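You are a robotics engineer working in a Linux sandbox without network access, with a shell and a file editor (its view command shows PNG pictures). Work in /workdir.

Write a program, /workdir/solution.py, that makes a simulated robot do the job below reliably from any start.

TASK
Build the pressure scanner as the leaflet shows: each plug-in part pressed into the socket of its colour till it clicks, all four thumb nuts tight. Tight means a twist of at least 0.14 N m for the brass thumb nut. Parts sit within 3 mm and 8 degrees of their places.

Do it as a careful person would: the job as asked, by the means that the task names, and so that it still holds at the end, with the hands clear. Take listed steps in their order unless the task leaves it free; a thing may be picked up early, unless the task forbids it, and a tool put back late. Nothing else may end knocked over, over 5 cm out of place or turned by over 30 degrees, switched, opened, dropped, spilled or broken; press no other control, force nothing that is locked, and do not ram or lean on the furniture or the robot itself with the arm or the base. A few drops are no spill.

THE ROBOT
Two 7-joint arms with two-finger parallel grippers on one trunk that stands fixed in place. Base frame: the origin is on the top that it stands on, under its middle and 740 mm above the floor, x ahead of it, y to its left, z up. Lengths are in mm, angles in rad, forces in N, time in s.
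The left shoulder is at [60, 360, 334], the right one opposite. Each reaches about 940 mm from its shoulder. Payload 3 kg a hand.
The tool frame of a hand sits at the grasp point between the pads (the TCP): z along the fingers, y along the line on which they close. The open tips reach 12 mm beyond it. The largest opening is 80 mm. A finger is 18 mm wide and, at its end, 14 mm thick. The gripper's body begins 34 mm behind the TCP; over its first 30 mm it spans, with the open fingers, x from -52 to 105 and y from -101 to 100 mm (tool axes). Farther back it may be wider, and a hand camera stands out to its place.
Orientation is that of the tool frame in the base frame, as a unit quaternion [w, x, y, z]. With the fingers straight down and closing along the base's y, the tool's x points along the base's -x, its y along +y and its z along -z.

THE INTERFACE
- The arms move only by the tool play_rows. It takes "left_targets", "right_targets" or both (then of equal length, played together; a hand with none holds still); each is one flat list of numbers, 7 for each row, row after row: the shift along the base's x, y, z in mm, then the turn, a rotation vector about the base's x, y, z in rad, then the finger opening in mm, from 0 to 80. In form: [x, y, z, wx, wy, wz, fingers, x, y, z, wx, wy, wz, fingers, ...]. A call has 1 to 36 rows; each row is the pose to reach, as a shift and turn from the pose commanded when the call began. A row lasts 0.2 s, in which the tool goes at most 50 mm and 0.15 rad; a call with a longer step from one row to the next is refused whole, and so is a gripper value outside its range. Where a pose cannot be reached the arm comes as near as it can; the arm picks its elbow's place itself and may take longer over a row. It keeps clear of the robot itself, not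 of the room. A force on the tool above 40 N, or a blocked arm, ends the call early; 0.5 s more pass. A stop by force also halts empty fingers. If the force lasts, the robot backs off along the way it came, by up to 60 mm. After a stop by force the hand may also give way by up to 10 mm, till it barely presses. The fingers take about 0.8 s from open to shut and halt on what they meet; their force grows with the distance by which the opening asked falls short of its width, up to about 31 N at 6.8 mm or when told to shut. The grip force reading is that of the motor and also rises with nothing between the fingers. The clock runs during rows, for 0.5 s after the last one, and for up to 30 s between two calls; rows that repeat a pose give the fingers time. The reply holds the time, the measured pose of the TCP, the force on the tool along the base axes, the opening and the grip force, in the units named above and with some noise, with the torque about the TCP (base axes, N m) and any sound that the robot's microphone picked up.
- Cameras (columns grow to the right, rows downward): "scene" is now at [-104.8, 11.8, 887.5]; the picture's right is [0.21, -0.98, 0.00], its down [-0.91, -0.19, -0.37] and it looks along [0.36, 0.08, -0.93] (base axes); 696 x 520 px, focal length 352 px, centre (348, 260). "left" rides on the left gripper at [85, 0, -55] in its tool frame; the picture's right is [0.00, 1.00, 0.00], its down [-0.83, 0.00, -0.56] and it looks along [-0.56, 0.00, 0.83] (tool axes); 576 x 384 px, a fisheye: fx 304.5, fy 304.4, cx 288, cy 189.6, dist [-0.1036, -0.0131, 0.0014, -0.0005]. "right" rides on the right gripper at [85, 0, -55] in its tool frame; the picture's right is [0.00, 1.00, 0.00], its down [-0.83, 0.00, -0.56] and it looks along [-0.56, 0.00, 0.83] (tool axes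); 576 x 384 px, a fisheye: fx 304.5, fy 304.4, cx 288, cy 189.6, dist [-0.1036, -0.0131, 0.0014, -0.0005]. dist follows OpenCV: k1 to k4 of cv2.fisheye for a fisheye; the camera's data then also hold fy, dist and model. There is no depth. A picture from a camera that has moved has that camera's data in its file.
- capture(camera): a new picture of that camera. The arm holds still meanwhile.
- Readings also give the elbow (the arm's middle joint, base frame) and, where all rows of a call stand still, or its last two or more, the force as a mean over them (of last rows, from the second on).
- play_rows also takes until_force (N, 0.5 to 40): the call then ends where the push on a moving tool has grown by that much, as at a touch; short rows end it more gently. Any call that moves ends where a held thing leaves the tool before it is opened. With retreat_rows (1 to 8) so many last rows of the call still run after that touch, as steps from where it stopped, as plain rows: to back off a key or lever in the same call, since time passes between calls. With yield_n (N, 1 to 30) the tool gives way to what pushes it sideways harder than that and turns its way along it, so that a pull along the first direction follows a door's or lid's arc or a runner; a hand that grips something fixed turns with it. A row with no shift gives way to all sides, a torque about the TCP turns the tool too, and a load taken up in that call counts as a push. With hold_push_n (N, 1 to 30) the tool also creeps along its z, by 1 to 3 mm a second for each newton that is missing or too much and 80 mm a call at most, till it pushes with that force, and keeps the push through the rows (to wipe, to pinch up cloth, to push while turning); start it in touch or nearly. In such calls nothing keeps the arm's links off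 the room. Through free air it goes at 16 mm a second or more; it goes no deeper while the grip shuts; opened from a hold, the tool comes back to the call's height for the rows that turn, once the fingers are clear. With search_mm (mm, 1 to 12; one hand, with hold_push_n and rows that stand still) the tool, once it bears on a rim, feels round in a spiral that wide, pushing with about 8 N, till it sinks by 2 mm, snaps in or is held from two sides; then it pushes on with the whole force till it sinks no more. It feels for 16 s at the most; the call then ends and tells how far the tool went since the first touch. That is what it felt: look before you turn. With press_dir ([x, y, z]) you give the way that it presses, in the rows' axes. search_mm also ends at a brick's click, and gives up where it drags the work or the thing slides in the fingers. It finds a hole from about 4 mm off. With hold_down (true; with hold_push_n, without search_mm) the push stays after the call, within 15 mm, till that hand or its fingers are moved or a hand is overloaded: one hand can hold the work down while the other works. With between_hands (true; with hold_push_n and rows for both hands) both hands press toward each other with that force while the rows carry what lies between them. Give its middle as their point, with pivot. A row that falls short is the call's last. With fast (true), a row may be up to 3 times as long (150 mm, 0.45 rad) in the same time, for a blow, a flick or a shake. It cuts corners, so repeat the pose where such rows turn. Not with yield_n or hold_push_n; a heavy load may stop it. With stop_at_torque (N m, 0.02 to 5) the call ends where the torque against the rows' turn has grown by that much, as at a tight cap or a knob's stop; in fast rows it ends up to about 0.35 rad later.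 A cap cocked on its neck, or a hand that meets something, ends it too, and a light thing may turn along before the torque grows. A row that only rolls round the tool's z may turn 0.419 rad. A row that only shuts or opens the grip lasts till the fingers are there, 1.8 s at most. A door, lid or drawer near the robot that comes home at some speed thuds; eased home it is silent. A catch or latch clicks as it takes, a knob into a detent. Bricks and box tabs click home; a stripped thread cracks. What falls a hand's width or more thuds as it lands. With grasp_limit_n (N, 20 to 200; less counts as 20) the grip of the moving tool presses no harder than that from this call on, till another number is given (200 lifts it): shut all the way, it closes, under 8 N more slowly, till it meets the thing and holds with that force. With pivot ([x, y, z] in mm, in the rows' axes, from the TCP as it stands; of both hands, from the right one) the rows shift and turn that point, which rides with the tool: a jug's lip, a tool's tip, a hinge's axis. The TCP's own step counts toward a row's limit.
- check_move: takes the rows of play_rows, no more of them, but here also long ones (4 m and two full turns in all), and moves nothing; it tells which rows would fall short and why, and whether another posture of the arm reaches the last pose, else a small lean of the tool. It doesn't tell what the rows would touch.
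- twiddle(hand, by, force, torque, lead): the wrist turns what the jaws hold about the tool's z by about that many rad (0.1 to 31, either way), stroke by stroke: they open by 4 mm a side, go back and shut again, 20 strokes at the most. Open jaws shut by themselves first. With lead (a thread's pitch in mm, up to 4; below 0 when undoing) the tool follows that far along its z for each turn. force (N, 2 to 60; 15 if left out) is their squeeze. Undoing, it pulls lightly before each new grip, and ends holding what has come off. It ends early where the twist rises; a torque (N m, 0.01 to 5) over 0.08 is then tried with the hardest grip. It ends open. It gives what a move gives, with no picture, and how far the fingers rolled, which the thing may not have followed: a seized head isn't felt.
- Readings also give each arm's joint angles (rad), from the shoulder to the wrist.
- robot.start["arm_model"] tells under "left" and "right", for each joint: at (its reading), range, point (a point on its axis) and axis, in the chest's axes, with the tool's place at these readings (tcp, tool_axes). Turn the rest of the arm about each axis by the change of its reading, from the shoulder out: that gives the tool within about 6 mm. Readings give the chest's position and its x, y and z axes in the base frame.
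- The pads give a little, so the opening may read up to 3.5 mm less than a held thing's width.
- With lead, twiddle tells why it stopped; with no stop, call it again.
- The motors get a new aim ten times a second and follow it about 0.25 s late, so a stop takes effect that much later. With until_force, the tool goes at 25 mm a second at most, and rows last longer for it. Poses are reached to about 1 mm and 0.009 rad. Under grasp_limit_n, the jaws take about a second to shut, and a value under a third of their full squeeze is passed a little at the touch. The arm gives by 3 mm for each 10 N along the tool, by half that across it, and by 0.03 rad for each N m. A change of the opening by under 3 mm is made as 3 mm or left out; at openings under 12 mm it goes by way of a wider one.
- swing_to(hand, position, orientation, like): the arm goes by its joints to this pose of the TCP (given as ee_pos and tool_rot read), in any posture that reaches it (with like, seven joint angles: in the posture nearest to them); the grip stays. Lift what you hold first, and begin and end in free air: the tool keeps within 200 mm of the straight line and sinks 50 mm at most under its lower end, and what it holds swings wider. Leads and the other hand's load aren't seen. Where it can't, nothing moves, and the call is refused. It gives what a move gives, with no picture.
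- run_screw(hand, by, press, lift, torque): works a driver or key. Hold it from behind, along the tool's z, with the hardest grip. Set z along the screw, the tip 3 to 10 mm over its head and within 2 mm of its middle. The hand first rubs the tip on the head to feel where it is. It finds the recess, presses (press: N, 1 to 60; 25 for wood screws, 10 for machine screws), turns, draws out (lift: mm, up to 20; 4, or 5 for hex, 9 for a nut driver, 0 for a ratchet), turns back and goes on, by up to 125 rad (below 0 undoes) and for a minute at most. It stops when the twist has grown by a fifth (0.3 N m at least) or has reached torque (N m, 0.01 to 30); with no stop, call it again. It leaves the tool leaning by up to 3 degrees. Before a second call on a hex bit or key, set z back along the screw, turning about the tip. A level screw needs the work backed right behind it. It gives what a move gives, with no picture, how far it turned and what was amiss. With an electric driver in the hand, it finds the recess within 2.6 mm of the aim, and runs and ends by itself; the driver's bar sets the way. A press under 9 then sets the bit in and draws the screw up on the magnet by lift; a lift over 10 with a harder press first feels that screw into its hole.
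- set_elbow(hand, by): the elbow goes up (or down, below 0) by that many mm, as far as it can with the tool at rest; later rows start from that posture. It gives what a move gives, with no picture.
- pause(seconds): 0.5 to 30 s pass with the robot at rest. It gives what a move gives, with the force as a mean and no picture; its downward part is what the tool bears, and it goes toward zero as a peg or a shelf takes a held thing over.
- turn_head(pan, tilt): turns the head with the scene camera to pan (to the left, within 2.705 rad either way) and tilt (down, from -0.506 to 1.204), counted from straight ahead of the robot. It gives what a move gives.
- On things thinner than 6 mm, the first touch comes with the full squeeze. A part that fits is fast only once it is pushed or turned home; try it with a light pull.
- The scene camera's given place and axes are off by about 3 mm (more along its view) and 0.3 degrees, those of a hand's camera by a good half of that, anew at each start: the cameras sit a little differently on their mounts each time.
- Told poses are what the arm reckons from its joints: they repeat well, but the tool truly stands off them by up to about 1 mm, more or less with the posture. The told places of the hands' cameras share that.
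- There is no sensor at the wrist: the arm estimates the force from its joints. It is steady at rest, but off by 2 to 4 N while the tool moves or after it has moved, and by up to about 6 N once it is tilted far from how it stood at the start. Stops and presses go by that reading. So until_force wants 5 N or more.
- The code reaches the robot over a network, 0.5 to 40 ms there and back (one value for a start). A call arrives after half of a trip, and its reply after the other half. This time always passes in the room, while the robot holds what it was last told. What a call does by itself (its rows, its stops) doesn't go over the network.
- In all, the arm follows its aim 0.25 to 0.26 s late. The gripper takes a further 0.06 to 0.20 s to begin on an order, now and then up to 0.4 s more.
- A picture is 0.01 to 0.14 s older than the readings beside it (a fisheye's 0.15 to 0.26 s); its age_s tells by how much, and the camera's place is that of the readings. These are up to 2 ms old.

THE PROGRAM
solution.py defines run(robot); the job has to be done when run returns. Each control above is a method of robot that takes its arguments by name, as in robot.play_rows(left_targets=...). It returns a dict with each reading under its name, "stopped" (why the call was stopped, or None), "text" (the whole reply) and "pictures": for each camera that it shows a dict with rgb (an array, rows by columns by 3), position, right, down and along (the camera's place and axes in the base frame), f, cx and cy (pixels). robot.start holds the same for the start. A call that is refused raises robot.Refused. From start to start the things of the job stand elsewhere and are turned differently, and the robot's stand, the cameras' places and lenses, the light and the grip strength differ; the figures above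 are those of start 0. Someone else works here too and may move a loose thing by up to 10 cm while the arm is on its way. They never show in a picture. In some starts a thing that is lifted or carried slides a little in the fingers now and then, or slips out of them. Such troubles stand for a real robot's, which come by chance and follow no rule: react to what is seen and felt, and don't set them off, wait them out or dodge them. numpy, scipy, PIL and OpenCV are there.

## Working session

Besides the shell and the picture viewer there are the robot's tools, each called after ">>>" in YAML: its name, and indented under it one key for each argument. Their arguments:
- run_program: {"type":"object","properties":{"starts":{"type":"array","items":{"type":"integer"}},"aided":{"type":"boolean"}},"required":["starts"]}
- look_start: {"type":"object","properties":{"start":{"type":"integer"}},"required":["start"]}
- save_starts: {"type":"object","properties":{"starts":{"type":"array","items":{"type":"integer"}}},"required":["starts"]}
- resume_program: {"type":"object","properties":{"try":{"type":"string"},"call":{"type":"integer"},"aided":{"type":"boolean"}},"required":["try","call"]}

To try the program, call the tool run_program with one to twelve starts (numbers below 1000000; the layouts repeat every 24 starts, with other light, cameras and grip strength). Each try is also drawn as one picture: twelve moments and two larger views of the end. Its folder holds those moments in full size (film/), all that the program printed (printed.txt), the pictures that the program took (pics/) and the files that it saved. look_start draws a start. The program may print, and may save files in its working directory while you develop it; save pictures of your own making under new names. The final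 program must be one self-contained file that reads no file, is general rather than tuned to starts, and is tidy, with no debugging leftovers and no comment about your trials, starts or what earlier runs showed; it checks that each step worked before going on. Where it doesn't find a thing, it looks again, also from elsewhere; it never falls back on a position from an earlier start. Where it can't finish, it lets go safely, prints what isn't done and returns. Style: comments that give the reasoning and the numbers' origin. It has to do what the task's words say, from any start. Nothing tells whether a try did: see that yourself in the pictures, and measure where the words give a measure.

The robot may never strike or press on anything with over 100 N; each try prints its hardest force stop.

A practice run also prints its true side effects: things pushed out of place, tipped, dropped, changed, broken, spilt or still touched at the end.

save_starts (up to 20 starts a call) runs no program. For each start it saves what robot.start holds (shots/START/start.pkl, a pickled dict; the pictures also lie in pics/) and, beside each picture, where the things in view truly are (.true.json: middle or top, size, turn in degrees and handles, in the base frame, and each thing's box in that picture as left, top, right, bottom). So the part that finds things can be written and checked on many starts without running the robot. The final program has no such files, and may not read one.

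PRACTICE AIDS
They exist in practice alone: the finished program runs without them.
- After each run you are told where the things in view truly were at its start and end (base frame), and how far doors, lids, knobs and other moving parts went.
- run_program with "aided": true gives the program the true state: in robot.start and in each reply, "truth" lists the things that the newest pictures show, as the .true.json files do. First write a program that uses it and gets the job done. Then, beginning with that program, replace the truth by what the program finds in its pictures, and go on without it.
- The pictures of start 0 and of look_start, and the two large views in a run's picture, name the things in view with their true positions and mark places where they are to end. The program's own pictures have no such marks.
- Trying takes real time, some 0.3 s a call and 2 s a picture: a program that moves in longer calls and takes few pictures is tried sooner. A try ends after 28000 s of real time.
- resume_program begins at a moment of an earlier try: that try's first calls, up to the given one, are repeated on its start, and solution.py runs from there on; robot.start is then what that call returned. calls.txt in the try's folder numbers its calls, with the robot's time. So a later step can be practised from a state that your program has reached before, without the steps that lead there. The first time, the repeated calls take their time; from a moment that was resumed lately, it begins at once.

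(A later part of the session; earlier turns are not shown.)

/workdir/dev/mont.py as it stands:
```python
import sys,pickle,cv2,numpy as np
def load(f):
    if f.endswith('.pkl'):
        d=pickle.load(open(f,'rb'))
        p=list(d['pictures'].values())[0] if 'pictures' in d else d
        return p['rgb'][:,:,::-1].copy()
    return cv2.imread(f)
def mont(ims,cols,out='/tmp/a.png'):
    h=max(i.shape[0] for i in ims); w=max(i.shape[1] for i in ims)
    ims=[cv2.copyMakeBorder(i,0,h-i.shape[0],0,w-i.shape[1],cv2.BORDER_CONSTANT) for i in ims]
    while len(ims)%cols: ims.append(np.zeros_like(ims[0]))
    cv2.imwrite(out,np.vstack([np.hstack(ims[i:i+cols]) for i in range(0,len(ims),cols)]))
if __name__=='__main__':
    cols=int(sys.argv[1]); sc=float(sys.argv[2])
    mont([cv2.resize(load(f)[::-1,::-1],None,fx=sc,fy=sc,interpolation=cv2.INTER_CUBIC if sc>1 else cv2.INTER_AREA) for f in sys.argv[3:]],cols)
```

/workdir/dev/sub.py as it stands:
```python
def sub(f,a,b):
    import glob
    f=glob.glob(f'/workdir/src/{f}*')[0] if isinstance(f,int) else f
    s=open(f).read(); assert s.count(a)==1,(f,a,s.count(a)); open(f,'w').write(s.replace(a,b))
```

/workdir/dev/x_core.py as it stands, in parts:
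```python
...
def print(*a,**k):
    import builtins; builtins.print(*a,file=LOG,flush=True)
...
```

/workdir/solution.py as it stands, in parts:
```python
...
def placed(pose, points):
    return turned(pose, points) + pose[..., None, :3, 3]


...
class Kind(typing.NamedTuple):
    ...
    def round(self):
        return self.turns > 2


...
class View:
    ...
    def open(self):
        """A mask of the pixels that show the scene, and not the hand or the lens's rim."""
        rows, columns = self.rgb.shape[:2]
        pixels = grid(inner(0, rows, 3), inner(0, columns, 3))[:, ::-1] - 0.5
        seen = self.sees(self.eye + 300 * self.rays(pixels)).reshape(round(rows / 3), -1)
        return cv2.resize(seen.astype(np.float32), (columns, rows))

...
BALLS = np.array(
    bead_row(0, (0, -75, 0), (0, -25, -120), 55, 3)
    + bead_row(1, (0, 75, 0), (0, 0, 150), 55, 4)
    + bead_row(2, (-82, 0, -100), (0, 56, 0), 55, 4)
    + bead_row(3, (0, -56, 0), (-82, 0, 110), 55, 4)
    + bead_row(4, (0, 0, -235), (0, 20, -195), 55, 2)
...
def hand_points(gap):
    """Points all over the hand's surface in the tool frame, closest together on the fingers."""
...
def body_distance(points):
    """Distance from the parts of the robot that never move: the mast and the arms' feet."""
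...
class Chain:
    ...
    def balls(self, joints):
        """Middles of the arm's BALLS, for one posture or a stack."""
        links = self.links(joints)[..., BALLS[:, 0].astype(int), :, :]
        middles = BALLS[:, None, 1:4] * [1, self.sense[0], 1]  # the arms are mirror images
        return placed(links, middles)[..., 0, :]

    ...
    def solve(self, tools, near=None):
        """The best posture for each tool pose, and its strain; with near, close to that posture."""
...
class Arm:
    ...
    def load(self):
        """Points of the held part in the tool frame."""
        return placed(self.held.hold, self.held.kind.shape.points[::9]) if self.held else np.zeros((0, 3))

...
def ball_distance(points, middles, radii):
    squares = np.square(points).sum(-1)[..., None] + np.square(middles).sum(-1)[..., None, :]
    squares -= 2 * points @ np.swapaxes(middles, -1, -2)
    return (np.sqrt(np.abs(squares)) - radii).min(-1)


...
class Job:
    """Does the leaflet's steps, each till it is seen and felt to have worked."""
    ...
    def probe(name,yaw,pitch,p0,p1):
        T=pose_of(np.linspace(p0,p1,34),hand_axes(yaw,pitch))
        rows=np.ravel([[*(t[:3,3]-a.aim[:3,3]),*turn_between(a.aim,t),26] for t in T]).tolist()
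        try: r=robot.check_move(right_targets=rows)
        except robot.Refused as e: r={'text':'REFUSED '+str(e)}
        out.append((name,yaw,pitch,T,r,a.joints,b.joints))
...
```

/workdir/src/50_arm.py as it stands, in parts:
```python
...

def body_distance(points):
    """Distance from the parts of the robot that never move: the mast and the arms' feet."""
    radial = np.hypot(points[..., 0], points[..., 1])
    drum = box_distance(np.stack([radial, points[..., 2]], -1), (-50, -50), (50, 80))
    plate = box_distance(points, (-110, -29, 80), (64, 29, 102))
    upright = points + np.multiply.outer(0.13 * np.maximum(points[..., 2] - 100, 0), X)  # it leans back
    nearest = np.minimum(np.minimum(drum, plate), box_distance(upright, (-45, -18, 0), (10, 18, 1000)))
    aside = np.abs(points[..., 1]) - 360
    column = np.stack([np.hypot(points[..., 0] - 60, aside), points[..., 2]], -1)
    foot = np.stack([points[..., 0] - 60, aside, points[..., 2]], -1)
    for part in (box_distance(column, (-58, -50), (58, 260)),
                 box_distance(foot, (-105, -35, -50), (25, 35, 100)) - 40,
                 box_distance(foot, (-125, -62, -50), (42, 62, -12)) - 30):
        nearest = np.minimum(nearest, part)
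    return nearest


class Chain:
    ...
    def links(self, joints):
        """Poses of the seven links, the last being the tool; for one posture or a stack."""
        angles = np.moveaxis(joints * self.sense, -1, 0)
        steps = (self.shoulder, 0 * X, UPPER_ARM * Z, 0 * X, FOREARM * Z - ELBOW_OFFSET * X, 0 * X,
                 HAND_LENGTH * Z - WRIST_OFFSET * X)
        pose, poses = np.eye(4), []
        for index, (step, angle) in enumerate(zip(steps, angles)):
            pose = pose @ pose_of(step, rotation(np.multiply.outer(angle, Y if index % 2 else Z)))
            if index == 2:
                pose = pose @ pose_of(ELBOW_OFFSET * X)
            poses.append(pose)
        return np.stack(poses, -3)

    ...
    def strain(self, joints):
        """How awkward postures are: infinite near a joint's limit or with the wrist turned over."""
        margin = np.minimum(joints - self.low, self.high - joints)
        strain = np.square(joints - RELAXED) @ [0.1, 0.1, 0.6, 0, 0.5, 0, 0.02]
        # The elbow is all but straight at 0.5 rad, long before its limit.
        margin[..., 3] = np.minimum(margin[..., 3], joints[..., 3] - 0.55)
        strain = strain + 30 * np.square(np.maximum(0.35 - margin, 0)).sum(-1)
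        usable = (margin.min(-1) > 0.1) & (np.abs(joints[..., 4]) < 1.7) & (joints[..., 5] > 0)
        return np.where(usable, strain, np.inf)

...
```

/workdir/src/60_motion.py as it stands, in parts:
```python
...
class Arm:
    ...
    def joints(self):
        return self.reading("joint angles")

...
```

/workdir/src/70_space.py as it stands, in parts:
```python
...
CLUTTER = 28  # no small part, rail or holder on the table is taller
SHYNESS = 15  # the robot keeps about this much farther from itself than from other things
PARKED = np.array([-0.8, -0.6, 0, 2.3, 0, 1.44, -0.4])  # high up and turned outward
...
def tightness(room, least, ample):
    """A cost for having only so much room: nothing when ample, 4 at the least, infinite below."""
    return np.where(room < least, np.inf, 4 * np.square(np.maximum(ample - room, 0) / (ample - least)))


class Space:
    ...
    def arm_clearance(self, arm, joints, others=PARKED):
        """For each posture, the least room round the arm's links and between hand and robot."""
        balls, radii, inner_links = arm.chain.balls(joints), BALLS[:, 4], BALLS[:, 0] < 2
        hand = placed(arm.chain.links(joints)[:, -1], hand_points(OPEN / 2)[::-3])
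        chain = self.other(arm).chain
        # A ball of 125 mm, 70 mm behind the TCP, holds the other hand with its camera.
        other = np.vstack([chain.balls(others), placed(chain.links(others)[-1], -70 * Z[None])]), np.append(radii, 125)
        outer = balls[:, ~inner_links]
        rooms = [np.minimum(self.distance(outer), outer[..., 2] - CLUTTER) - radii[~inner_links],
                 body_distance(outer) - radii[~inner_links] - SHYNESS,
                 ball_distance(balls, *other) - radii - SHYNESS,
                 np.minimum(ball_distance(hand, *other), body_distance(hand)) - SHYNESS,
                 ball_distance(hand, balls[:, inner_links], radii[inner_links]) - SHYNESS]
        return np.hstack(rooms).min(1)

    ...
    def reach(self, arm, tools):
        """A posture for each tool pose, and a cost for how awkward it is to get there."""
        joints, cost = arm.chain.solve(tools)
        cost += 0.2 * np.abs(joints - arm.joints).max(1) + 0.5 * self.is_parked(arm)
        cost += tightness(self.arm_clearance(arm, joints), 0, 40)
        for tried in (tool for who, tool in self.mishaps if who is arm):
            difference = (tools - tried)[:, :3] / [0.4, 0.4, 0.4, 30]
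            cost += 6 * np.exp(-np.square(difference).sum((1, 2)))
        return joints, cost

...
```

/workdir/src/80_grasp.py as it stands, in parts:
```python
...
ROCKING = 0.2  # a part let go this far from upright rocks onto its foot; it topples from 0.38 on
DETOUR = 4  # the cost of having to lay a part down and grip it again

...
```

```bash
cd /workdir && cat src/90_job.py dev/hooks.py dev/mk.sh dev/lib.py dev/sub.py dev/t_grasp.py
```

```text
# -------------------------------------------------------------------------------------- the job

ATTEMPTS = 12  # for each step
PLUG_LENGTH = 6
PRESS = 29  # push fits take up to 24 N, and the arm may overrate its push by 4 N
THREAD_START = 4.5  # a nut slips down its post till it is this far above its seat
LEAD = 0.8 / (2 * math.pi)  # mm for each rad of an M5 thread
# Fitting a held part, in the tool's axes: the pads leave it free to slide and swivel between them.
SLID = (3, 0.4, 3, 0.02, 0.2, 0.02)
AS_GRIPPED = (1.2, 0.4, 0.6, 0.005, 0.01, 0.005)


class Job:
    """Does the leaflet's steps, each till it is seen and felt to have worked."""

    def __init__(self, robot):
        self.link = Link(robot)
        self.space = Space([Arm(self.link, "right"), Arm(self.link, "left")])
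        self.lookout = Lookout(self.space)
        self.arm = self.space.arms[0]  # the one that handled a part last
        self.to_do = list(STEPS)

    def build(self):
        self.persist(self.lookout.first_survey)
        while self.to_do:
            kind, place = self.to_do[0]
            self.link.sounds, self.space.mishaps, self.lookout.hint = [], [], None
            self.persist(self.install, kind, place)
            self.add_to_work(kind, place)
            self.to_do.pop(0)

    def persist(self, action, *arguments):
        for _ in range(ATTEMPTS):
            try:
                return action(*arguments)
            except (Setback, self.link.robot.Refused) as setback:
                print(f"Trying again: {setback}.")
                self.back_off()
        raise Impasse("there were too many setbacks")

    def seat(self, place):
        return self.lookout.base_pose @ pose_of(place)

    def install(self, kind, place):
        """Gets a part into its place, from wherever it lies or is held."""
        for _ in range(4):  # enough to move it into the open and turn it off its head
            if not self.arm.held:
                match = self.lookout.find(kind)
                if kind is not NUT and self.is_seated(kind, match.pose, place):
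                    return
                self.pick(kind, match, place)
            if self.arm.held.square:
                self.fit(kind, place)
                return
            self.lay_down()
        raise Setback(f"the {kind.name} cannot be gripped squarely")

    def is_seated(self, kind, pose, place):
        """Whether a part at this pose is within the task's 3 mm and 8 degrees, and has clicked."""
        seats = self.seat(place) @ level_pose(0 * Z, circle(kind.turns * (6 if kind.round else 1)))
        askew = min(np.linalg.norm(turn_between(pose, seat)) for seat in seats)
        return distance(pose, seats[0]) < 3 and askew < math.radians(8) and (self.clicked or not kind.plug)

    @property
    def clicked(self):
        return any("snap" in sound or "click" in sound for sound in self.link.sounds)

    def add_to_work(self, kind, place):
        lookout = self.lookout
        lookout.work = lookout.work._replace(shape=lookout.work.shape.joined(kind.shape, place))
        if kind.large:
            lookout.work = lookout.work._replace(shade=kind.shade, patch=kind.patch)
            lookout.loose_boards.pop(0)
            self.space.things.pop(kind.name, None)
        self.space.things[BASE.name] = lookout.work.shape, lookout.base_pose

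    # Taking up and laying down

    def pick(self, kind, match, place):
        grasp, arm, joints = choose_grasp(self.space, kind, match, self.seat(place))
        self.arm = arm
        arm.grip(grasp.opening)
        self.space.travel(arm, joints)
        view = arm.look()
        if Match(kind.shape, match.pose, [view], LEVEL, spans=(8, 4, 2.5, 1.5)).quality < 0.6 * kind.least:
            raise Setback(f"the {kind.name} is no longer where it was")
        pose = rest_fit(kind, [match.pose], [*match.views, view]).pose
        if kind.round:  # its turn about its own axis means nothing, so the planned one stands
            pose = shifted(match.pose, centre_of(kind, pose) - centre_of(kind, match.pose))
        tool = pose @ inverse(grasp.hold)
        arm.move(above(tool, 28))
        short = arm.feel(tool)
        if short > 1:
            arm.move(above(arm.tool, 0.5))
        if distance(arm.tool, tool) > 3:
            self.space.mishaps.append((arm, tool))
            raise Setback(f"the fingers did not get down round the {kind.name}")
        arm.grip(0)
        if not self.grips(grasp.width):
            arm.grip(grasp.opening)
            self.space.mishaps.append((arm, tool))
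            raise Setback(f"the fingers did not close on the {kind.name}")
        # Closing centres the part between the pads, wherever the hand came to stand.
        slip = placed(inverse(arm.tool), tool[None, :3, 3])[0] * [1, 0, 1]
        arm.held = grasp._replace(hold=shifted(grasp.hold, slip))
        self.lookout.emptied.append(centre_of(kind, pose))
        self.space.things.pop(kind.name, None)
        arm.move(shifted(arm.aim, RISE * Z), step=12)
        self.check_hold()

    def grips(self, width):
        return -3.5 < self.arm.gap - width < 1.5  # the pads give by up to 3.5 mm

    def check_hold(self):
        arm = self.arm
        if arm.held and arm.gap < 3:
            name, arm.held, self.lookout.hint = arm.held.kind.name, None, np.append(arm.tool[:2, 3], 15)
            raise Setback(f"the {name} slipped out of the fingers")

    def lay_down(self):
        arm, grasp = self.arm, self.arm.held
        tools, costs = layings(self.lookout, arm)
        tool = tools[self.space.go_to_best([arm], shifted(tools, RISE * Z), costs)[1]]
        self.check_hold()
        arm.move(shifted(tool, (CLUTTER + 2) * Z))
        if arm.feel(tool, step=2.5) > 5.5:
            self.space.mishaps.append((arm, shifted(tool, RISE * Z)))
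            raise Setback(f"something lies where the {grasp.kind.name} was to be laid")
        arm.move(shifted(arm.tool, 0.3 * Z))
        self.lookout.hint = centre_of(grasp.kind, arm.tool @ grasp.hold)
        self.let_go(grasp.width + 12)
        arm.move(shifted(arm.aim, RISE * Z), step=15)

    def let_go(self, opening):
        self.arm.grip(opening)
        self.arm.held = None

    def back_off(self):
        """Raises any low hand into free air, and notes whether a part was lost."""
        for arm in self.space.arms:
            lowest = placed(arm.tool, np.vstack([hand_points(arm.gap), arm.load]))[:, 2].min()
            if lowest < POST_TOP and self.space.clearance(arm, arm.joints[None])[0] < 12:
                arm.feel(shifted(arm.aim, min(POST_TOP + 12 - lowest, RISE) * Z), step=5)
        with contextlib.suppress(Setback):
            self.check_hold()

    # Fitting

    def see_work(self, view):
        """Brings the base's pose up to date; tells whether it is about where it was."""
        work, guess = self.lookout.work, self.lookout.base_pose
        guesses = [guess, climb(work.shape, guess[None], [view], (3, 3, 0, 0, 0, 0.04))[0]]
        match = best_of(Match(work.shape, guess, [view], ON_TABLE, spans=(6, 4, 2.5, 1.5, 1.5)) for guess in guesses)
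        if match.quality > work.least:
            self.space.things[BASE.name] = work.shape, level_pose(match.pose[:3, 3] * [1, 1, 0], yaw_of(match.pose))
        return match.quality > work.least

    def see_hold(self):
        """Finds out how the part sits in the fingers now; returns the view past it."""
        arm, grasp = self.arm, self.arm.held
        self.check_hold()
        view, shape = arm.look(), grasp.kind.shape
        guess, axes = view.tool @ grasp.hold, view.tool[:3, :3]
        slid = best_of(Match(shape, pose, [view], SLID, axes)
                       for pose in [guess, *climb(shape, np.array([guess] * 30), [view], SLID, axes)[:3]])
        match = plainest_of([slid, Match(shape, guess, [view], AS_GRIPPED, axes)])
        arm.held = grasp._replace(hold=inverse(view.tool) @ match.pose)
        return view.past(match.pose, shape.solids)

    def peek(self, tool, rise, asides):
        """A view past the held part, from above and beside a tool pose."""
        self.space.go_to_best([self.arm], shifted(tool, rise * Z + np.outer(asides, tool[:3, 1])))
        return self.see_hold()

    def line_up(self, kind, place):
        """Carries the held part over its seat; returns the tool pose that puts it there."""
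        arm, rise = self.arm, POST_TOP + 14 - place[2]
        tools, costs = fittings(self.space, arm.held, self.seat(place))
        tool = tools[np.argmin(costs + self.space.reach(arm, tools)[1])]
        # A board hides what is under it, so the camera has to look from beside the base.
        aside = kind.shape.bounds[1, 1] + 55 if kind.large else 0
        if not self.see_work(self.peek(tool, rise, [-aside, aside])):
            views = []
            for side in (-1, 1):
                with contextlib.suppress(Setback):
                    views.append(self.peek(tool, rise + 130, side * (aside + np.array([80, 40]))))
                self.check_hold()
            middle = self.lookout.base_pose[:3, 3]
            if views:
                self.lookout.place_large(self.lookout.work, views, middle - 250, middle + 250)
            raise Setback("the base is no longer where it was")
        tools, costs = fittings(self.space, arm.held, self.seat(place))
        nearest = np.argmax(tools[:, :3, 1] @ tool[:3, 1])
        if costs[nearest] == np.inf or tools[nearest, 2, 2] > -math.cos(0.3) or not self.grips(arm.held.width):
            pitch = math.atan2(-arm.held.hold[0, 2], -arm.held.hold[2, 2])
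            arm.held = arm.held._replace(square=False, pitch=np.clip(-pitch, LOWEST_PITCH, HIGHEST_PITCH))
            raise Setback(f"the {kind.name} has shifted in the fingers")
        arm.move(shifted(tools[nearest], rise * Z), step=20)
        return tools[nearest]

    def fit(self, kind, place):
        arm, width = self.arm, self.arm.held.width
        rest = np.add(place, THREAD_START * Z * (kind is NUT))
        tool = self.line_up(kind, rest)
        self.insert(kind, tool, PLUG_LENGTH if kind.plug else POST_TOP - rest[2])
        part = arm.tool @ arm.held.hold
        self.lookout.hint = centre_of(kind, part)
        self.let_go(width + 4.5)  # wider, the fingers would catch on the neighbours
        if kind is NUT:
            self.tighten(part[:3, 3], place[2])
        arm.move(shifted(arm.aim, 40 * Z), step=15)
        self.check_fitted(kind, place)

    def insert(self, kind, tool, depth):
        """Lowers the held part that deep over its posts or into its socket, where it must click."""
        arm = self.arm

        def height():
            return arm.tool[2, 3] - tool[2, 3]

        def push(**options):
            arm.stay(5, hold_push_n=PRESS if kind.plug else 8, press_dir=[0, 0, -1], **options)

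        arm.move(shifted(tool, (depth + 7) * Z), step=12)
        arm.feel(shifted(tool, -2.5 * Z), step=2)
        if height() > 3.2 and not self.clicked:  # it bears on a rim
            push(search_mm=4)
        if kind.plug and height() < 3.2:
            push()
        self.check_hold()
        if height() > 3.2 or (kind.plug and not self.clicked):
            raise Setback(f"the {kind.name} did not go home")
        arm.move(shifted(arm.tool, 0.3 * Z))  # takes the push off

    def check_fitted(self, kind, place):
        view = self.arm.look()
        self.see_work(view.past(self.seat(place), kind.shape.solids))
        view = view.past(self.lookout.base_pose, self.lookout.work.shape.solids)
        match = Match(kind.shape, self.seat(place), [view], (0.5, 0.5, 2, 0.03, 0.03, 0.03), spans=(8, 4, 2.5, 1.5))
        if match.quality < 0.4 * kind.least or not self.is_seated(kind, match.pose, place):
            raise Setback(f"the {kind.name} is not seen in its place")

    # Tightening

    def stroke(self):
        """The longest run of rolls, from where the hand is, for which it has room and reach."""
        arm, chain = self.arm, self.arm.chain
        rolls = np.sort((spread(chain.low[6] + 0.15, chain.high[6] - 0.15, 0.1) - arm.joints[6]) * chain.sense[6])
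        joints = arm.joints + np.outer(rolls * chain.sense[6], np.eye(7)[6])
        hands = hands_at(chain.links(joints)[:, -1], arm.gap)
        room = np.minimum(self.space.arm_clearance(arm, joints), self.space.distance(hands, BASE.name).min(1))
        here = np.abs(rolls).argmin()
        run = np.cumsum(room < min(10, room[here] - 1))
        free = rolls[run == run[here]][int(run[here] > 0):]
        return free[0], free[-1]

    def tighten(self, nut, seat_height):
        """Runs the nut that sits loose on a post down stroke by stroke, and twists it tight."""
        arm, width = self.arm, NUT.widths[0]
        grip_height = NUT.pinch[2] + PINCH
        arm.opening = width + 7
        arm.move(pose_of([*nut[:2], seat_height + THREAD_START + grip_height], hand_axes(yaw_of(arm.aim) + math.pi)))
        turned_by = 0
        while turned_by < 2 * THREAD_START / LEAD:
            start, end = self.stroke()
            arm.roll(start)
            arm.grip(0)
            if not self.grips(width):
                break
            sink = min(LEAD * (end - start), arm.aim[2, 3] - seat_height - grip_height)
            stopped = arm.roll(end - start, -sink * Z, stop_at_torque=0.2)
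            turned_by += max(end - start, 0.5)
            if (stopped or turned_by > 1.3 * THREAD_START / LEAD) and self.twist_home(width):
                arm.grip(width + 7)
                return
            arm.grip(width + 7)
        arm.grip(width + 7)
        raise Setback("the thumb nut did not get tight")

    def twist_home(self, width):
        """Twists slowly, when the torque reads true; tells whether it passed the task's 0.14 N m."""
        arm = self.arm
        for torque in (0.24, 0.17):  # weak fingers slip before the first
            arm.grip(width + 7)
            start, end = self.stroke()
            arm.roll(max(min(end - 1.2, 0), start))
            arm.grip(0)
            if self.grips(width) and "torque" in str(arm.roll(min(end - start, 1.2), step=0.06, stop_at_torque=torque)):
                return True
        return False

    def finish(self):
        """Lays down what is still held and takes the hands out of the way."""
        with contextlib.suppress(Impasse):
            self.persist(lambda: self.arm.held and self.lay_down())
        for arm in self.space.arms:
            with contextlib.suppress(Impasse):
                self.persist(self.space.park, arm)


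def run(robot):
    job = Job(robot)
    try:
        job.build()
        print("The pressure scanner is built.")
    except Impasse as impasse:
        print(f"Stopped, as {impasse}. Not done: {', '.join(kind.name for kind, _ in job.to_do)}.")
    job.finish()

# ---- development hooks
import pickle, traceback
np.set_printoptions(precision=1, suppress=True, linewidth=200)
_L = open('log.txt', 'w'); _S = {'n': 0, 'calls': 0, 'job': None}
def log(*a):
    j = _S['job']; print(f"{j.link.readings['time'] if j else 0:6.1f} c{_S['calls']}", *a, file=_L, flush=True)
def fp(P): return f"{P[:3,3]} yaw {math.degrees(yaw_of(P)):.0f} tilt {math.degrees(math.acos(np.clip(P[2,2],-1,1))):.1f}"
def wrap(owner, name, after=None, before=None):
    f = globals()[name] if owner is None else getattr(owner, name)
    def g(*a, **k):
        if before: before(*a, **k)
        try: r = f(*a, **k)
        except Exception as e:
            if not getattr(e, 'logged', 0): e.logged = 1; log('!!', name, type(e).__name__, str(e)[:200])
            raise
        if after: after(r, *a, **k)
        return r
    globals().__setitem__(name, g) if owner is None else setattr(owner, name, g)
def _call(r, link, control, **k):
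    _S['calls'] += 1; R = link.readings; side = k.get('hand') or ('left' if 'left_targets' in k else 'right')
    o = {a: b for a, b in k.items() if a in ('until_force', 'hold_push_n', 'search_mm', 'stop_at_torque')}
    log('   .', control[:5], side[0], np.array(R[side + '_ee_pos']), 'F', np.array(R[side + '_force']), 'gap', R[side + '_finger_gap'], o or '', r and 'STOP ' + str(r)[:110] or '', R.get('heard') and 'HEARD ' + str(R['heard']) or '')
wrap(Link, 'call', _call)
_vi = View.__init__
def _init(self, picture, gap, *a): _vi(self, picture, gap, *a); self.raw = picture, gap
View.__init__ = _init
def _look(v, arm):
    _S['calls'] += 1; _S['n'] += 1; v.n = _S['n']; j = _S['job']
    pickle.dump(dict(picture=v.raw[0], gap=v.raw[1], side=arm.side, mount=arm.mount, table=arm.table, truth=_S.get('truth'), left=len(j.to_do), joints={a.side: a.joints for a in j.space.arms},
                     things={k: p for k, (s, p) in j.space.things.items()}, hold=arm.held and arm.held.hold), open(f'v{v.n:03d}.pkl', 'wb'))
    log('  view', v.n, arm.side, v.eye)
wrap(Arm, 'look', _look)
wrap(Job, '__init__', lambda r, j, robot: _S.update(job=j))
wrap(None, 'rest_fit', lambda m, k, g, vs: log('  fit', k.name, [v.n for v in vs], f'q{m.quality:.2f} e{m.edges:.2f} c{m.colours:.2f}', fp(m.pose)))
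wrap(None, 'choose_grasp', lambda r, *a: log('GRASP', r[1].side, f'cost {r[0].cost:.1f} square {r[0].square} lay {r[0].pitch:.2f} open {r[0].opening}', fp(a[2].pose @ inverse(r[0].hold)), 'room', a[0].arm_clearance(r[1], r[2][None])))
wrap(Job, 'install', before=lambda j, k, p: log('STEP', 16 - len(j.to_do), k.name, p))
_M = []
wrap(Match, '__init__', lambda r, m, *a, **k: (_M.append(m), _M.__delitem__(slice(0, -8))))
def _q(m): return f'q{m.quality:.2f} e{m.edges:.2f} c{m.colours:.2f}'
wrap(Job, 'see_work', lambda r, j, v: log('  work', r, _q(best_of(_M[-2:])), fp(best_of(_M[-2:]).pose)))
def _hold(v, j):
    def d(P): return f"{(P @ np.append(j.arm.held.kind.pinch,1) - _S['h'] @ np.append(j.arm.held.kind.pinch,1))[:3]} {np.degrees(turn_between(_S['h'], P))}"
    s = best_of(_M[-5:-1]); log('  hold', d(j.arm.held.hold), '| plain', _q(_M[-1]), '| slid', _q(s), d(inverse(v.tool) @ s.pose))
wrap(Job, 'see_hold', _hold, lambda j: _S.update(h=j.arm.held and j.arm.held.hold))
wrap(Job, 'insert', lambda r, j, k, t, d: log('  INSERTED off', j.arm.tool[:3, 3] - t[:3, 3]), lambda j, k, t, d: log('  insert at', fp(t)))
wrap(Job, 'is_seated', lambda r, j, k, p, place: distance(p, j.seat(place)) < 15 and log('  seated', r, _q(_M[-1]), fp(inverse(j.seat(place)) @ p)))
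for _n in ('pick', 'lay_down', 'fit', 'tighten', 'check_fitted', 'line_up'): wrap(Job, _n)
wrap(Job, 'twist_home', lambda r, *a: log('  twist_home', r))
def _state(r, j, *a):
    pickle.dump(dict(left=len(j.to_do) - 1, base=j.lookout.base_pose), open('state.pkl', 'wb')); log('DONE', a[0].name)
wrap(Job, 'add_to_work', _state)
_run = run
SKIP = 0
def run(robot):
    cap = robot.capture
    class R:
        def __getattr__(self, n): return getattr(robot, n)
        def capture(self, **k):
            r = cap(**k); _S['truth'] = r.get('truth'); return r
    if SKIP:
        def skip(r, j, robot):
            j.space.things['base'] = BASE.shape, pose_of([2000, 0, 0])
            for _ in range(SKIP): j.add_to_work(*j.to_do.pop(0))
        wrap(Job, '__init__', skip)
    try: _run(R())
    except Exception: log(traceback.format_exc()); raise
    log('END')
cd /workdir; cat src/*.py dev/hooks.py > solution.py; for l in "$@"; do echo "$l" >> solution.py; done; python3 -c "import solution" && rm -f log.txt
import os; os.environ["OPENBLAS_NUM_THREADS"]=os.environ["OMP_NUM_THREADS"]="1"
import sys,glob,pickle,json,os
sys.path.insert(0,'/workdir/dev')
from mont import mont
for _f in sorted(glob.glob('/workdir/src/*.py')): exec(compile(open(_f).read(),_f,'exec'))
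np.set_printoptions(precision=2,suppress=True,linewidth=170)
def pic(f):
    d=pickle.load(open(f,'rb')); return list(d['pictures'].values())[0]
def overlay(v,items,sc=3,crop=None,pad=12,size=None):
    pts=[v.outline(s,p)[1] for s,p in items]
    allp=np.vstack(pts) if pts else np.zeros((0,2))
    H,W=v.rgb.shape[:2]
    if crop is None or not len(allp): x0,y0,x1,y1=0,0,W,H
    else:
        c=(allp.min(0)+allp.max(0))/2; h=(allp.max(0)-allp.min(0))/2+pad
        if size: h[:]=h.max()
        x0,y0=np.maximum(c-h,0).astype(int); x1,y1=np.minimum(c+h,[W,H]).astype(int)
    if size: sc=size/max(x1-x0,y1-y0)
    im=cv2.resize(np.clip(v.rgb[y0:y1,x0:x1,::-1],0,255).astype(np.uint8),None,fx=sc,fy=sc,interpolation=cv2.INTER_CUBIC)
    for k,P in enumerate(pts):
        for x,y in P: cv2.circle(im,(int(((x-x0+.5)*sc-.5)*16),int(((y-y0+.5)*sc-.5)*16)),14,[(255,0,255),(255,255,0),(0,255,255)][k%3],-1,cv2.LINE_AA,4)
    return im
RUNS={int(d.split('start')[1]):d for d in sorted(glob.glob('/workdir/runs/02[1-3]_start*')) if os.path.exists(d+'/truth.pkl')}
_m={}
def raw(f):
    r=pickle.load(open(f,'rb')); side=list(r['pictures'])[0]; return r,side
def mounts(d):
    if d not in _m:
        if not os.path.exists(d+'/mounts.pk'):
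            rs=[raw(f) for f in sorted(glob.glob(d+'/survey*.pkl'))]
            vs={s:[View(r['pictures'][s],80) for r,k in rs if k==s] for s in('left','right')}
            pickle.dump({s:(find_mount(v),table_tone(v)) for s,v in vs.items()},open(d+'/mounts.pk','wb'))
        _m[d]=pickle.load(open(d+'/mounts.pk','rb'))
    return _m[d]
def view(f):
    r,side=raw(f); return View(r['pictures'][side],r['gap'],*mounts(os.path.dirname(f))[side])
def truth_of(d):
    out=[]
    for f in sorted(glob.glob(d+'/survey*.pkl')):
        for t in raw(f)[0]['truth']:
            if not any(t['name']==u['name'] and np.linalg.norm(np.subtract(t['centre'],u['centre']))<5 for u in out): out.append(t)
    return out
def short(n):
    return {'scanner base':'base','sensor board':'sensor board','logger board':'logger board','brass thumb nut':'nut','steel spacer':'spacer','controller module':'controller','terminal block':'terminal'}.get(n,n.split()[0])
KIND={'base':BASE,'sensor board':SENSOR_BOARD,'logger board':LOGGER_BOARD,'nut':NUT,'spacer':SPACER,'controller':CONTROLLER,'terminal':TERMINAL,**{k.name.split()[0]:k for k,_ in STEPS[1:5]}}
import multiprocessing as mp
cv2.setNumThreads(1)
def pmap(f,J):
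    with mp.Pool(2) as p: return p.map(f,list(J),1)
def sub(f,a,b):
    import glob
    f=glob.glob(f'/workdir/src/{f}*')[0] if isinstance(f,int) else f
    s=open(f).read(); assert s.count(a)==1,(f,a,s.count(a)); open(f,'w').write(s.replace(a,b))
exec(open('/workdir/dev/lib.py').read())
def space_of(s):
    st=pickle.load(open(f'/workdir/shots/{s}/start.pkl','rb'))
    class R: start=st
    st['left_joint angles']=st['right_joint angles']=PARKED
    j=Job(R); j.space.things=dict(zip(['leaflet','base','sensor board','logger board'],zip([LEAFLET,BASE.shape,SENSOR_BOARD.shape,LOGGER_BOARD.shape],pickle.load(open(RUNS[s]+'/things.pk','rb')))))
    return j
def job(a):
    s,f=a; vs=[view(g) for g in sorted(glob.glob(f[:-5]+'?.pkl'))]; n=os.path.basename(f); big=n[:4] in('sens','logg'); c=vs[0].eye+(230 if big else 190)*vs[0].pose[:3,2]
    t=min(raw(f)[0]['truth'],key=lambda t:np.linalg.norm(t['centre']-c)); k=KIND[short(t['name'])]
    m=locate(k,vs,np.array(t['centre'])); j=space_of(s); t0=time.time(); place=[p for kk,p in STEPS if kk.name==k.name][0]
    try: g,arm,q=choose_grasp(j.space,k,m,j.seat(place))
    except Setback as e: print(s,k.name,t['centre'],e); return
    T=m.pose@inverse(g.hold); cl=Clutter(vs,[(k.shape,m.pose),*j.space.things_but('room')]).cost(hands_at(T[None],g.opening))[0]
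    o=''
    if not g.square:
        j.lookout.overview=[view(f) for f in sorted(glob.glob(RUNS[s]+'/survey*.pkl'))]; arm.held=g; j.link.readings[arm.side+'_ee_pos']=T[:3,3]
        ts,cs=layings(j.lookout,arm); cs=cs+j.space.reach(arm,ts)[1]; P=ts[cs.argmin()]@g.hold; o=f'lay at {P[:3,3].round()} tilt {np.degrees(np.arccos(min(P[2,2],1))):.0f} low {placed(P,k.shape.points)[:,2].min():.1f} c{cs.min():.1f}'
    if g.cost>0 or cl>0: print(s,k.name,t['centre'],t['tilt'],arm.side,f'cost {g.cost:.1f} sq {g.square} lay {g.pitch:.2f} lean {np.degrees(np.arccos(-T[2,2])):.0f} z {T[2,3]:.0f} clutter {cl:.1f} room {j.space.arm_clearance(arm,q[None])[0]:.0f} {time.time()-t0:.1f}s',o,flush=True)
pmap(job,[(s,f) for s,d in RUNS.items() for f in sorted(glob.glob(d+'/*_a.pkl')) if os.path.basename(f)[:4] not in('scan',)])
```

```bash
cd /workdir && cat solution.py | tail -40; cat > /tmp/p.py <<'E'
exec(open('/workdir/dev/lib.py').read())
import re
st=pickle.load(open('/workdir/shots/9/start.pkl','rb'))
class R: start=st
j=Job(R); r,l=j.space.arms
for name,yaw,pitch,T,rep,qr,ql in pickle.load(open('/workdir/runs/023_start9/probe.pkl','rb')):
    s=rep.get('right hand would fall short') if isinstance(rep,dict) else rep
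    if not s: print(name,yaw,pitch,'ok'); continue
    m=re.search(r'\(row (\d+): ([^;)]*)',s)
    if not m: print(name,s[:100]); continue
    k=int(m.group(1))-1
    T=np.array(T)
    q,c=r.chain.solve(T[k:k+1])
    hand=placed(T[k],hand_points(26)); balls=r.chain.balls(q[0]); rad=BALLS[:,4]; inner_=BALLS[:,0]<2
    ob=l.chain.balls(np.array(ql))
    print(name,round(yaw,2),pitch,k,T[k][:3,3].round(),m.group(2)[:40],'| hb %.0f'%body_distance(hand).min(),'bb %.0f'%(body_distance(balls[~inner_])-rad[~inner_]).min(),'ho %.0f'%ball_distance(hand,ob,rad).min(),'bo %.0f'%(ball_distance(balls,ob,rad)-rad).min(),'hs %.0f'%ball_distance(hand,balls[inner_],rad[inner_]).min(),c.round(1),q[0])
E
python3 /tmp/p.py
```

```text
        return False

    def finish(self):
        """Lays down what is still held and takes the hands out of the way."""
        with contextlib.suppress(Impasse):
            self.persist(lambda: self.arm.held and self.lay_down())
        for arm in self.space.arms:
            with contextlib.suppress(Impasse):
                self.persist(self.space.park, arm)


def run(robot):
    job = Job(robot)
    try:
        job.build()
        print("The pressure scanner is built.")
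    except Impasse as impasse:
        print(f"Stopped, as {impasse}. Not done: {', '.join(kind.name for kind, _ in job.to_do)}.")
    job.finish()
import pickle
def run(robot):
    j=Job(robot); sp=j.space; a,b=sp.arms; sp.floor=275; out=[]
    for arm in sp.arms:
        arm.move(shifted(arm.aim, max(340 - arm.aim[2, 3], 0) * Z)); arm.move(shifted(arm.aim, min(540 - arm.aim[0, 3], 0) * X))
    sp.go_to_best([a],pose_of([330,-50,330],hand_axes(np.array([.8])))); sp.floor=60
    sp.go_to_best([a],pose_of([280,-50,140],hand_axes(np.array([.8]))))
    def probe(name,yaw,pitch,p0,p1):
        T=pose_of(np.linspace(p0,p1,34),hand_axes(yaw,pitch))
        rows=np.ravel([[*(t[:3,3]-a.aim[:3,3]),*turn_between(a.aim,t),26] for t in T]).tolist()
        try: r=robot.check_move(right_targets=rows)
        except robot.Refused as e: r={'text':'REFUSED '+str(e)}
        out.append((name,yaw,pitch,T,r,a.joints,b.joints))
    a.grip(26)
    for yaw,pitch in ((0,0),(.8,0),(1.57,0),(2.6,0),(0,.86),(.5,.65),(2.6,-.56)): probe('mast',yaw,pitch,(210,-28,20),(45,-28,20))
    for yaw,pitch in ((0,0),(1.57,0)): probe('mast2',yaw,pitch,(220,100,20),(55,100,20))
    for yaw,pitch in ((0,0),(1.57,0),(2.3,0),(-.8,.8)): probe('shoulder',yaw,pitch,(290,130,25),(125,295,25))
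    for yaw,pitch in ((0,0),(1.57,0)): probe('shoulder2',yaw,pitch,(340,330,25),(175,330,25))
    for yaw,pitch in ((0,0),(0,.6),(0,.86)): probe('own',yaw,pitch,(360,-360,20),(195,-360,20))
    for yaw,pitch in ((1.57,0),(1.57,.86)): probe('own2',yaw,pitch,(150,-90,20),(20,-250,20))
    pickle.dump(out,open('probe.pkl','wb'))
mast 0 0 15 [135. -28.  20.] the arm would meet the robot's body | hb -10 bb -19 ho 242 bo 242 hs 184 [1.] [ 1.58  0.32 -0.07  2.8   0.7   0.03  0.82]
mast 0.8 0 22 [100. -28.  20.] the arm would meet the robot's body | hb -19 bb 20 ho 260 bo 242 hs 220 [1.] [ 1.09  0.32  0.14  2.79 -0.93  0.06  1.35]
mast 1.57 0 17 [125. -28.  20.] the arm would meet the robot's body | hb -24 bb 36 ho 308 bo 242 hs 214 [0.8] [ 1.03  0.32  0.14  2.78 -0.88  0.06  0.47]
mast 2.6 0 26 [ 80. -28.  20.] the arm would meet the robot's body | hb -16 bb 11 ho 239 bo 243 hs 206 [0.9] [ 1.12  0.33  0.16  2.79 -0.98  0.06 -0.35]
mast 0 0.86 31 [ 55. -28.  20.] the arm would meet the robot's body | hb -10 bb 49 ho 265 bo 248 hs 221 [0.7] [0.09 0.79 0.94 2.7  0.24 0.43 0.78]
mast 0.5 0.65 29 [ 65. -28.  20.] the arm would meet the robot's body | hb -9 bb 33 ho 236 bo 190 hs 251 [0.4] [0.9  0.41 0.43 2.59 0.49 0.69 0.38]
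mast 2.6 -0.56 33 [ 45. -28.  20.] the arm would meet the robot's body | hb -9 bb -73 ho 281 bo 205 hs 176 [inf] [-0.58  2.79  1.07  2.56  0.83 -1.88 -3.7 ]
mast2 0 0 31 [ 65. 100.  20.] the arm would meet the robot's body | hb -4 bb -53 ho 137 bo 123 hs 310 [0.4] [ 1.49  0.44  0.05  2.48 -0.1   0.22  1.63]
mast2 1.57 0 ok
shoulder 0 0 23 [175. 245.  25.] the arm would meet the other arm | hb 27 bb 49 ho 73 bo 6 hs 448 [0.4] [ 1.32  0.7   0.06  1.93 -0.08  0.52  1.44]
shoulder 1.57 0 23 [175. 245.  25.] the arm would meet the other arm | hb 21 bb 49 ho 72 bo 6 hs 468 [0.3] [ 1.3   0.7   0.08  1.93 -0.11  0.52 -0.12]
shoulder 2.3 0 23 [175. 245.  25.] the arm would meet the other arm | hb 28 bb 49 ho 119 bo 6 hs 464 [0.3] [ 1.29  0.7   0.09  1.93 -0.12  0.52 -0.84]
shoulder -0.8 0.8 28 [150. 270.  25.] the arm would meet the robot's body | hb 18 bb 98 ho 84 bo 97 hs 428 [0.8] [0.44 1.12 0.9  2.05 0.12 0.06 1.58]
shoulder2 0 0 15 [265. 330.  25.] the arm would meet the other arm | hb 30 bb 33 ho 116 bo 14 hs 501 [0.4] [ 1.24  0.95  0.05  1.42 -0.06  0.77  1.31]
shoulder2 1.57 0 16 [260. 330.  25.] the arm would meet the robot's body | hb 34 bb 32 ho 81 bo 14 hs 534 [0.3] [ 1.23  0.95  0.07  1.43 -0.08  0.77 -0.24]
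own 0 0 19 [ 265. -360.   20.] joint 4, 6 at its end (1 is at the shoul | hb 30 bb -78 ho 559 bo 484 hs 93 [inf] [ 2.27  2.64 -0.65  2.76 -0.4  -2.31 -3.7 ]
own 0 0.6 30 [ 210. -360.   20.] the arm would meet the robot's body | hb 32 bb 113 ho 569 bo 255 hs 50 [3.5] [ 1.55  0.68 -1.07  2.94  1.09  0.95 -0.73]
own 0 0.86 ok
own2 1.57 0 13 [  99. -153.   20.] the arm would meet the robot's body | hb 22 bb -100 ho 417 bo 297 hs 101 [inf] [-2.4   2.73 -0.5   2.73 -0.27 -2.35 -3.7 ]
own2 1.57 0.86 31 [  28. -240.   20.] the arm would meet the robot's body | hb 22 bb -1 ho 431 bo 300 hs 87 [2.] [ 0.29  0.76  0.95  2.86 -0.86  1.07  0.73]
```

```bash
cd /workdir && cat > /tmp/e.py <<'E'
exec(open('/workdir/dev/sub.py').read())
sub(50,'''def body_distance(points):
    """Distance from the parts of the robot that never move: the mast and the arms' feet."""''','''def body_distance(points, berth=0):
    """Distance from the parts of the robot that never move: the mast and, less a berth, the arms' feet."""''')
sub(50,"nearest = np.minimum(nearest, part)","nearest = np.minimum(nearest, part - berth)")
sub(50,''' & (np.abs(joints[..., 4]) < 1.7) & (joints[..., 5] > 0)''',''' & (np.abs(joints[..., 4]) < 1.7)''')
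sub(50,"* self.sense\n\n\n","* self.sense\n\n")
sub(70,"SHYNESS = 15  # the robot keeps about this much farther from itself than from other things","# The robot refuses to come nearer than this to an arm, or to an arm's foot.\nARM_BERTH, FOOT_BERTH = 15, 33")
sub(70,'''                 body_distance(outer) - radii[~inner_links] - SHYNESS,
                 ball_distance(balls, *other) - radii - SHYNESS,
                 np.minimum(ball_distance(hand, *other), body_distance(hand)) - SHYNESS,
                 ball_distance(hand, balls[:, inner_links], radii[inner_links]) - SHYNESS]''','''                 body_distance(outer, ARM_BERTH) - radii[~inner_links],
                 body_distance(hand, FOOT_BERTH),
                 ball_distance(balls, *other) - radii - ARM_BERTH,
                 ball_distance(hand, *other) - ARM_BERTH,
                 ball_distance(hand, balls[:, inner_links], radii[inner_links]) - ARM_BERTH]''')
sub(70,"tightness(self.arm_clearance(arm, joints), 0, 40)","tightness(self.arm_clearance(arm, joints), 4, 30)")
sub(80,"DETOUR = 4 ","DETOUR = 6 ")
E
python3 /tmp/e.py; time python3 dev/t_grasp.py 2>&1 | sort -n | cut -c1-170
```

```text
0 blue sensor [231.0, 230.0, 12.0] 0 right cost 0.0 sq True lay 0.00 lean 0 z 20 clutter 1.6 room 26 0.3s 
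0 logger board [313.0, 331.0, 14.0] 6 right cost 6.8 sq False lay -0.40 lean 17 z 21 clutter 0.0 room 27 1.6s lay at [ 475. -400.    1.] tilt 0 low 1.0 c3.7
1 blue sensor [254.0, 22.0, 12.0] 0 left cost 0.0 sq True lay 0.00 lean 0 z 17 clutter 0.4 room 88 0.4s 
2 blue sensor [374.0, 49.0, 12.0] 0 left cost 0.0 sq True lay 0.00 lean 0 z 19 clutter 0.4 room 123 0.3s 
2 red sensor [309.0, -368.0, 9.0] 90 right cost 15.1 sq False lay 0.65 lean 37 z 23 clutter 0.8 room 108 2.1s lay at [ 450. -375.    9.] tilt 90 low -0.0 c1.2
2 terminal block [320.0, -219.0, 8.0] 90 right cost 10.1 sq False lay 0.86 lean 32 z 22 clutter 1.1 room 111 1.5s lay at [ 450. -400.    1.] tilt 9 low -0.0 c1.5
2 white sensor [367.0, -155.0, 12.0] 0 left cost 0.0 sq True lay 0.00 lean 0 z 19 clutter 0.4 room 111 0.3s 
2 yellow sensor [373.0, -448.0, 12.0] 0 right cost 0.0 sq True lay 0.00 lean 0 z 19 clutter 0.4 room 116 0.3s 
3 controller [122.0, -89.0, 8.0] 0 left cost 6.4 sq False lay -0.22 lean 13 z 19 clutter 0.0 room 35 1.6s lay at [475. 350.   0.] tilt 0 low -0.0 c2.4
3 red sensor [473.0, -436.0, 12.0] 0 right cost 0.0 sq True lay 0.00 lean 0 z 20 clutter 0.6 room 121 0.3s 
3 terminal block [157.0, -40.0, 10.0] 0 left cost 1.8 sq True lay 0.00 lean 0 z 26 clutter 0.7 room 30 0.3s 
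3 thumb nut [212.0, 244.0, 6.0] 0 right cost 1.2 sq True lay 0.00 lean 0 z 18 clutter 0.0 room 6 0.7s 
3 thumb nut [318.0, -454.0, 6.0] 0 right cost 1.2 sq True lay 0.00 lean 0 z 18 clutter 0.0 room 77 0.7s 
3 thumb nut [420.0, 38.0, 6.0] 0 right cost 0.0 sq True lay 0.00 lean 0 z 18 clutter 0.7 room 88 0.5s 
4 sensor board [200.0, 207.0, 21.0] 9 right cost 6.4 sq False lay -0.22 lean 10 z 27 clutter 0.0 room 47 1.4s lay at [ 500. -450.    0.] tilt 0 low 0.0 c3.0
4 terminal block [189.0, 30.0, 10.0] 0 right cost 0.0 sq True lay 0.00 lean 0 z 21 clutter 0.8 room 56 0.3s 
4 yellow sensor [391.0, -219.0, 12.0] 0 left cost 0.0 sq True lay 0.00 lean 0 z 18 clutter 0.9 room 98 0.3s 
5 blue sensor [395.0, -142.0, 12.0] 0 right cost 0.0 sq True lay 0.00 lean 0 z 19 clutter 1.0 room 121 0.3s 
5 yellow sensor [385.0, -393.0, 12.0] 0 right cost 0.0 sq True lay 0.00 lean 0 z 20 clutter 0.8 room 116 0.3s 
6 spacer [368.0, -225.0, 6.0] 90 right cost 8.3 sq False lay 0.86 lean 32 z 16 clutter 0.0 room 102 1.5s lay at [ 450. -400.    1.] tilt 9 low 0.0 c1.4
7 red sensor [417.0, -331.0, 12.0] 0 left cost 0.6 sq True lay 0.00 lean 0 z 19 clutter 0.0 room 69 0.4s 
7 sensor board [203.0, 215.0, 21.0] 9 right cost 6.4 sq False lay -0.22 lean 11 z 28 clutter 0.0 room 32 1.5s lay at [ 500. -450.    0.] tilt 0 low 0.0 c2.9
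7 spacer [352.0, -217.0, 16.0] 0 left cost 1.8 sq True lay 0.00 lean 0 z 29 clutter 0.0 room 77 1.0s 
8 sensor board [218.0, 219.0, 16.0] 10 right cost 6.4 sq False lay -0.22 lean 2 z 23 clutter 0.0 room 31 1.5s lay at [ 500. -550.    0.] tilt 0 low -0.0 c3.4
8 spacer [326.0, -382.0, 6.0] 90 left cost 12.8 sq False lay -0.40 lean 23 z 16 clutter 0.0 room 48 1.5s lay at [ 150. -100.    6.] tilt 90 low 0.0 c2.9
9 red sensor [183.0, -59.0, 12.0] 0 left cost 0.0 sq True lay 0.00 lean 0 z 17 clutter 1.4 room 51 0.3s 
9 terminal block [400.0, -200.0, 10.0] 0 left cost 0.0 sq True lay 0.00 lean 0 z 20 clutter 1.0 room 115 0.3s 
9 white sensor [76.0, -28.0, 12.0] 0 right cost 9.4 sq False lay 0.65 lean 37 z 21 clutter 0.6 room 8 2.7s lay at [ 450. -425.    0.] tilt 0 low -0.0 c2.2
10 terminal block [210.0, -557.0, 10.0] 0 right cost 7.3 sq False lay 0.65 lean 37 z 19 clutter 0.6 room 100 1.8s lay at [ 325. -650.    0.] tilt 0 low 0.0 c1.3
11 blue sensor [289.0, -305.0, 9.0] 90 right cost 7.7 sq False lay -0.56 lean 49 z 16 clutter 0.7 room 32 1.4s lay at [ 450. -250.    1.] tilt 9 low -0.0 c2.5
11 logger board [244.0, 280.0, 20.0] 0 right cost 7.3 sq False lay 0.65 lean 37 z 27 clutter 0.0 room 42 1.5s lay at [ 350. -450.    2.] tilt 0 low 2.2 c3.7
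11 sensor board [125.0, 102.0, 8.0] 0 right cost 6.4 sq False lay 0.22 lean 13 z 15 clutter 0.0 room 32 1.5s lay at [ 500. -450.    0.] tilt 0 low -0.0 c3.4
11 white sensor [309.0, -164.0, 9.0] 90 left cost 13.8 sq False lay 0.00 lean 0 z 15 clutter 0.7 room 105 1.7s lay at [475. 400.   9.] tilt 90 low 0.0 c2.3
12 sensor board [219.0, 323.0, 22.0] 0 right cost 7.7 sq False lay 0.86 lean 49 z 27 clutter 0.0 room 33 1.6s lay at [ 475. -375.    3.] tilt 0 low 2.7 c2.7
12 spacer [261.0, -346.0, 10.0] 0 left cost 7.1 sq False lay -0.56 lean 32 z 17 clutter 0.0 room 32 3.1s lay at [ 150. -125.    0.] tilt 0 low -0.0 c3.3
12 terminal block [290.0, -309.0, 10.0] 0 left cost 0.0 sq True lay 0.00 lean 0 z 20 clutter 0.8 room 27 0.3s 
real	0m57.779s
user	1m49.080s
sys	0m1.056s
```

```bash
cd /workdir && sh dev/mk.sh "STEPS=STEPS[:3]"
```

```text
(no output)
```

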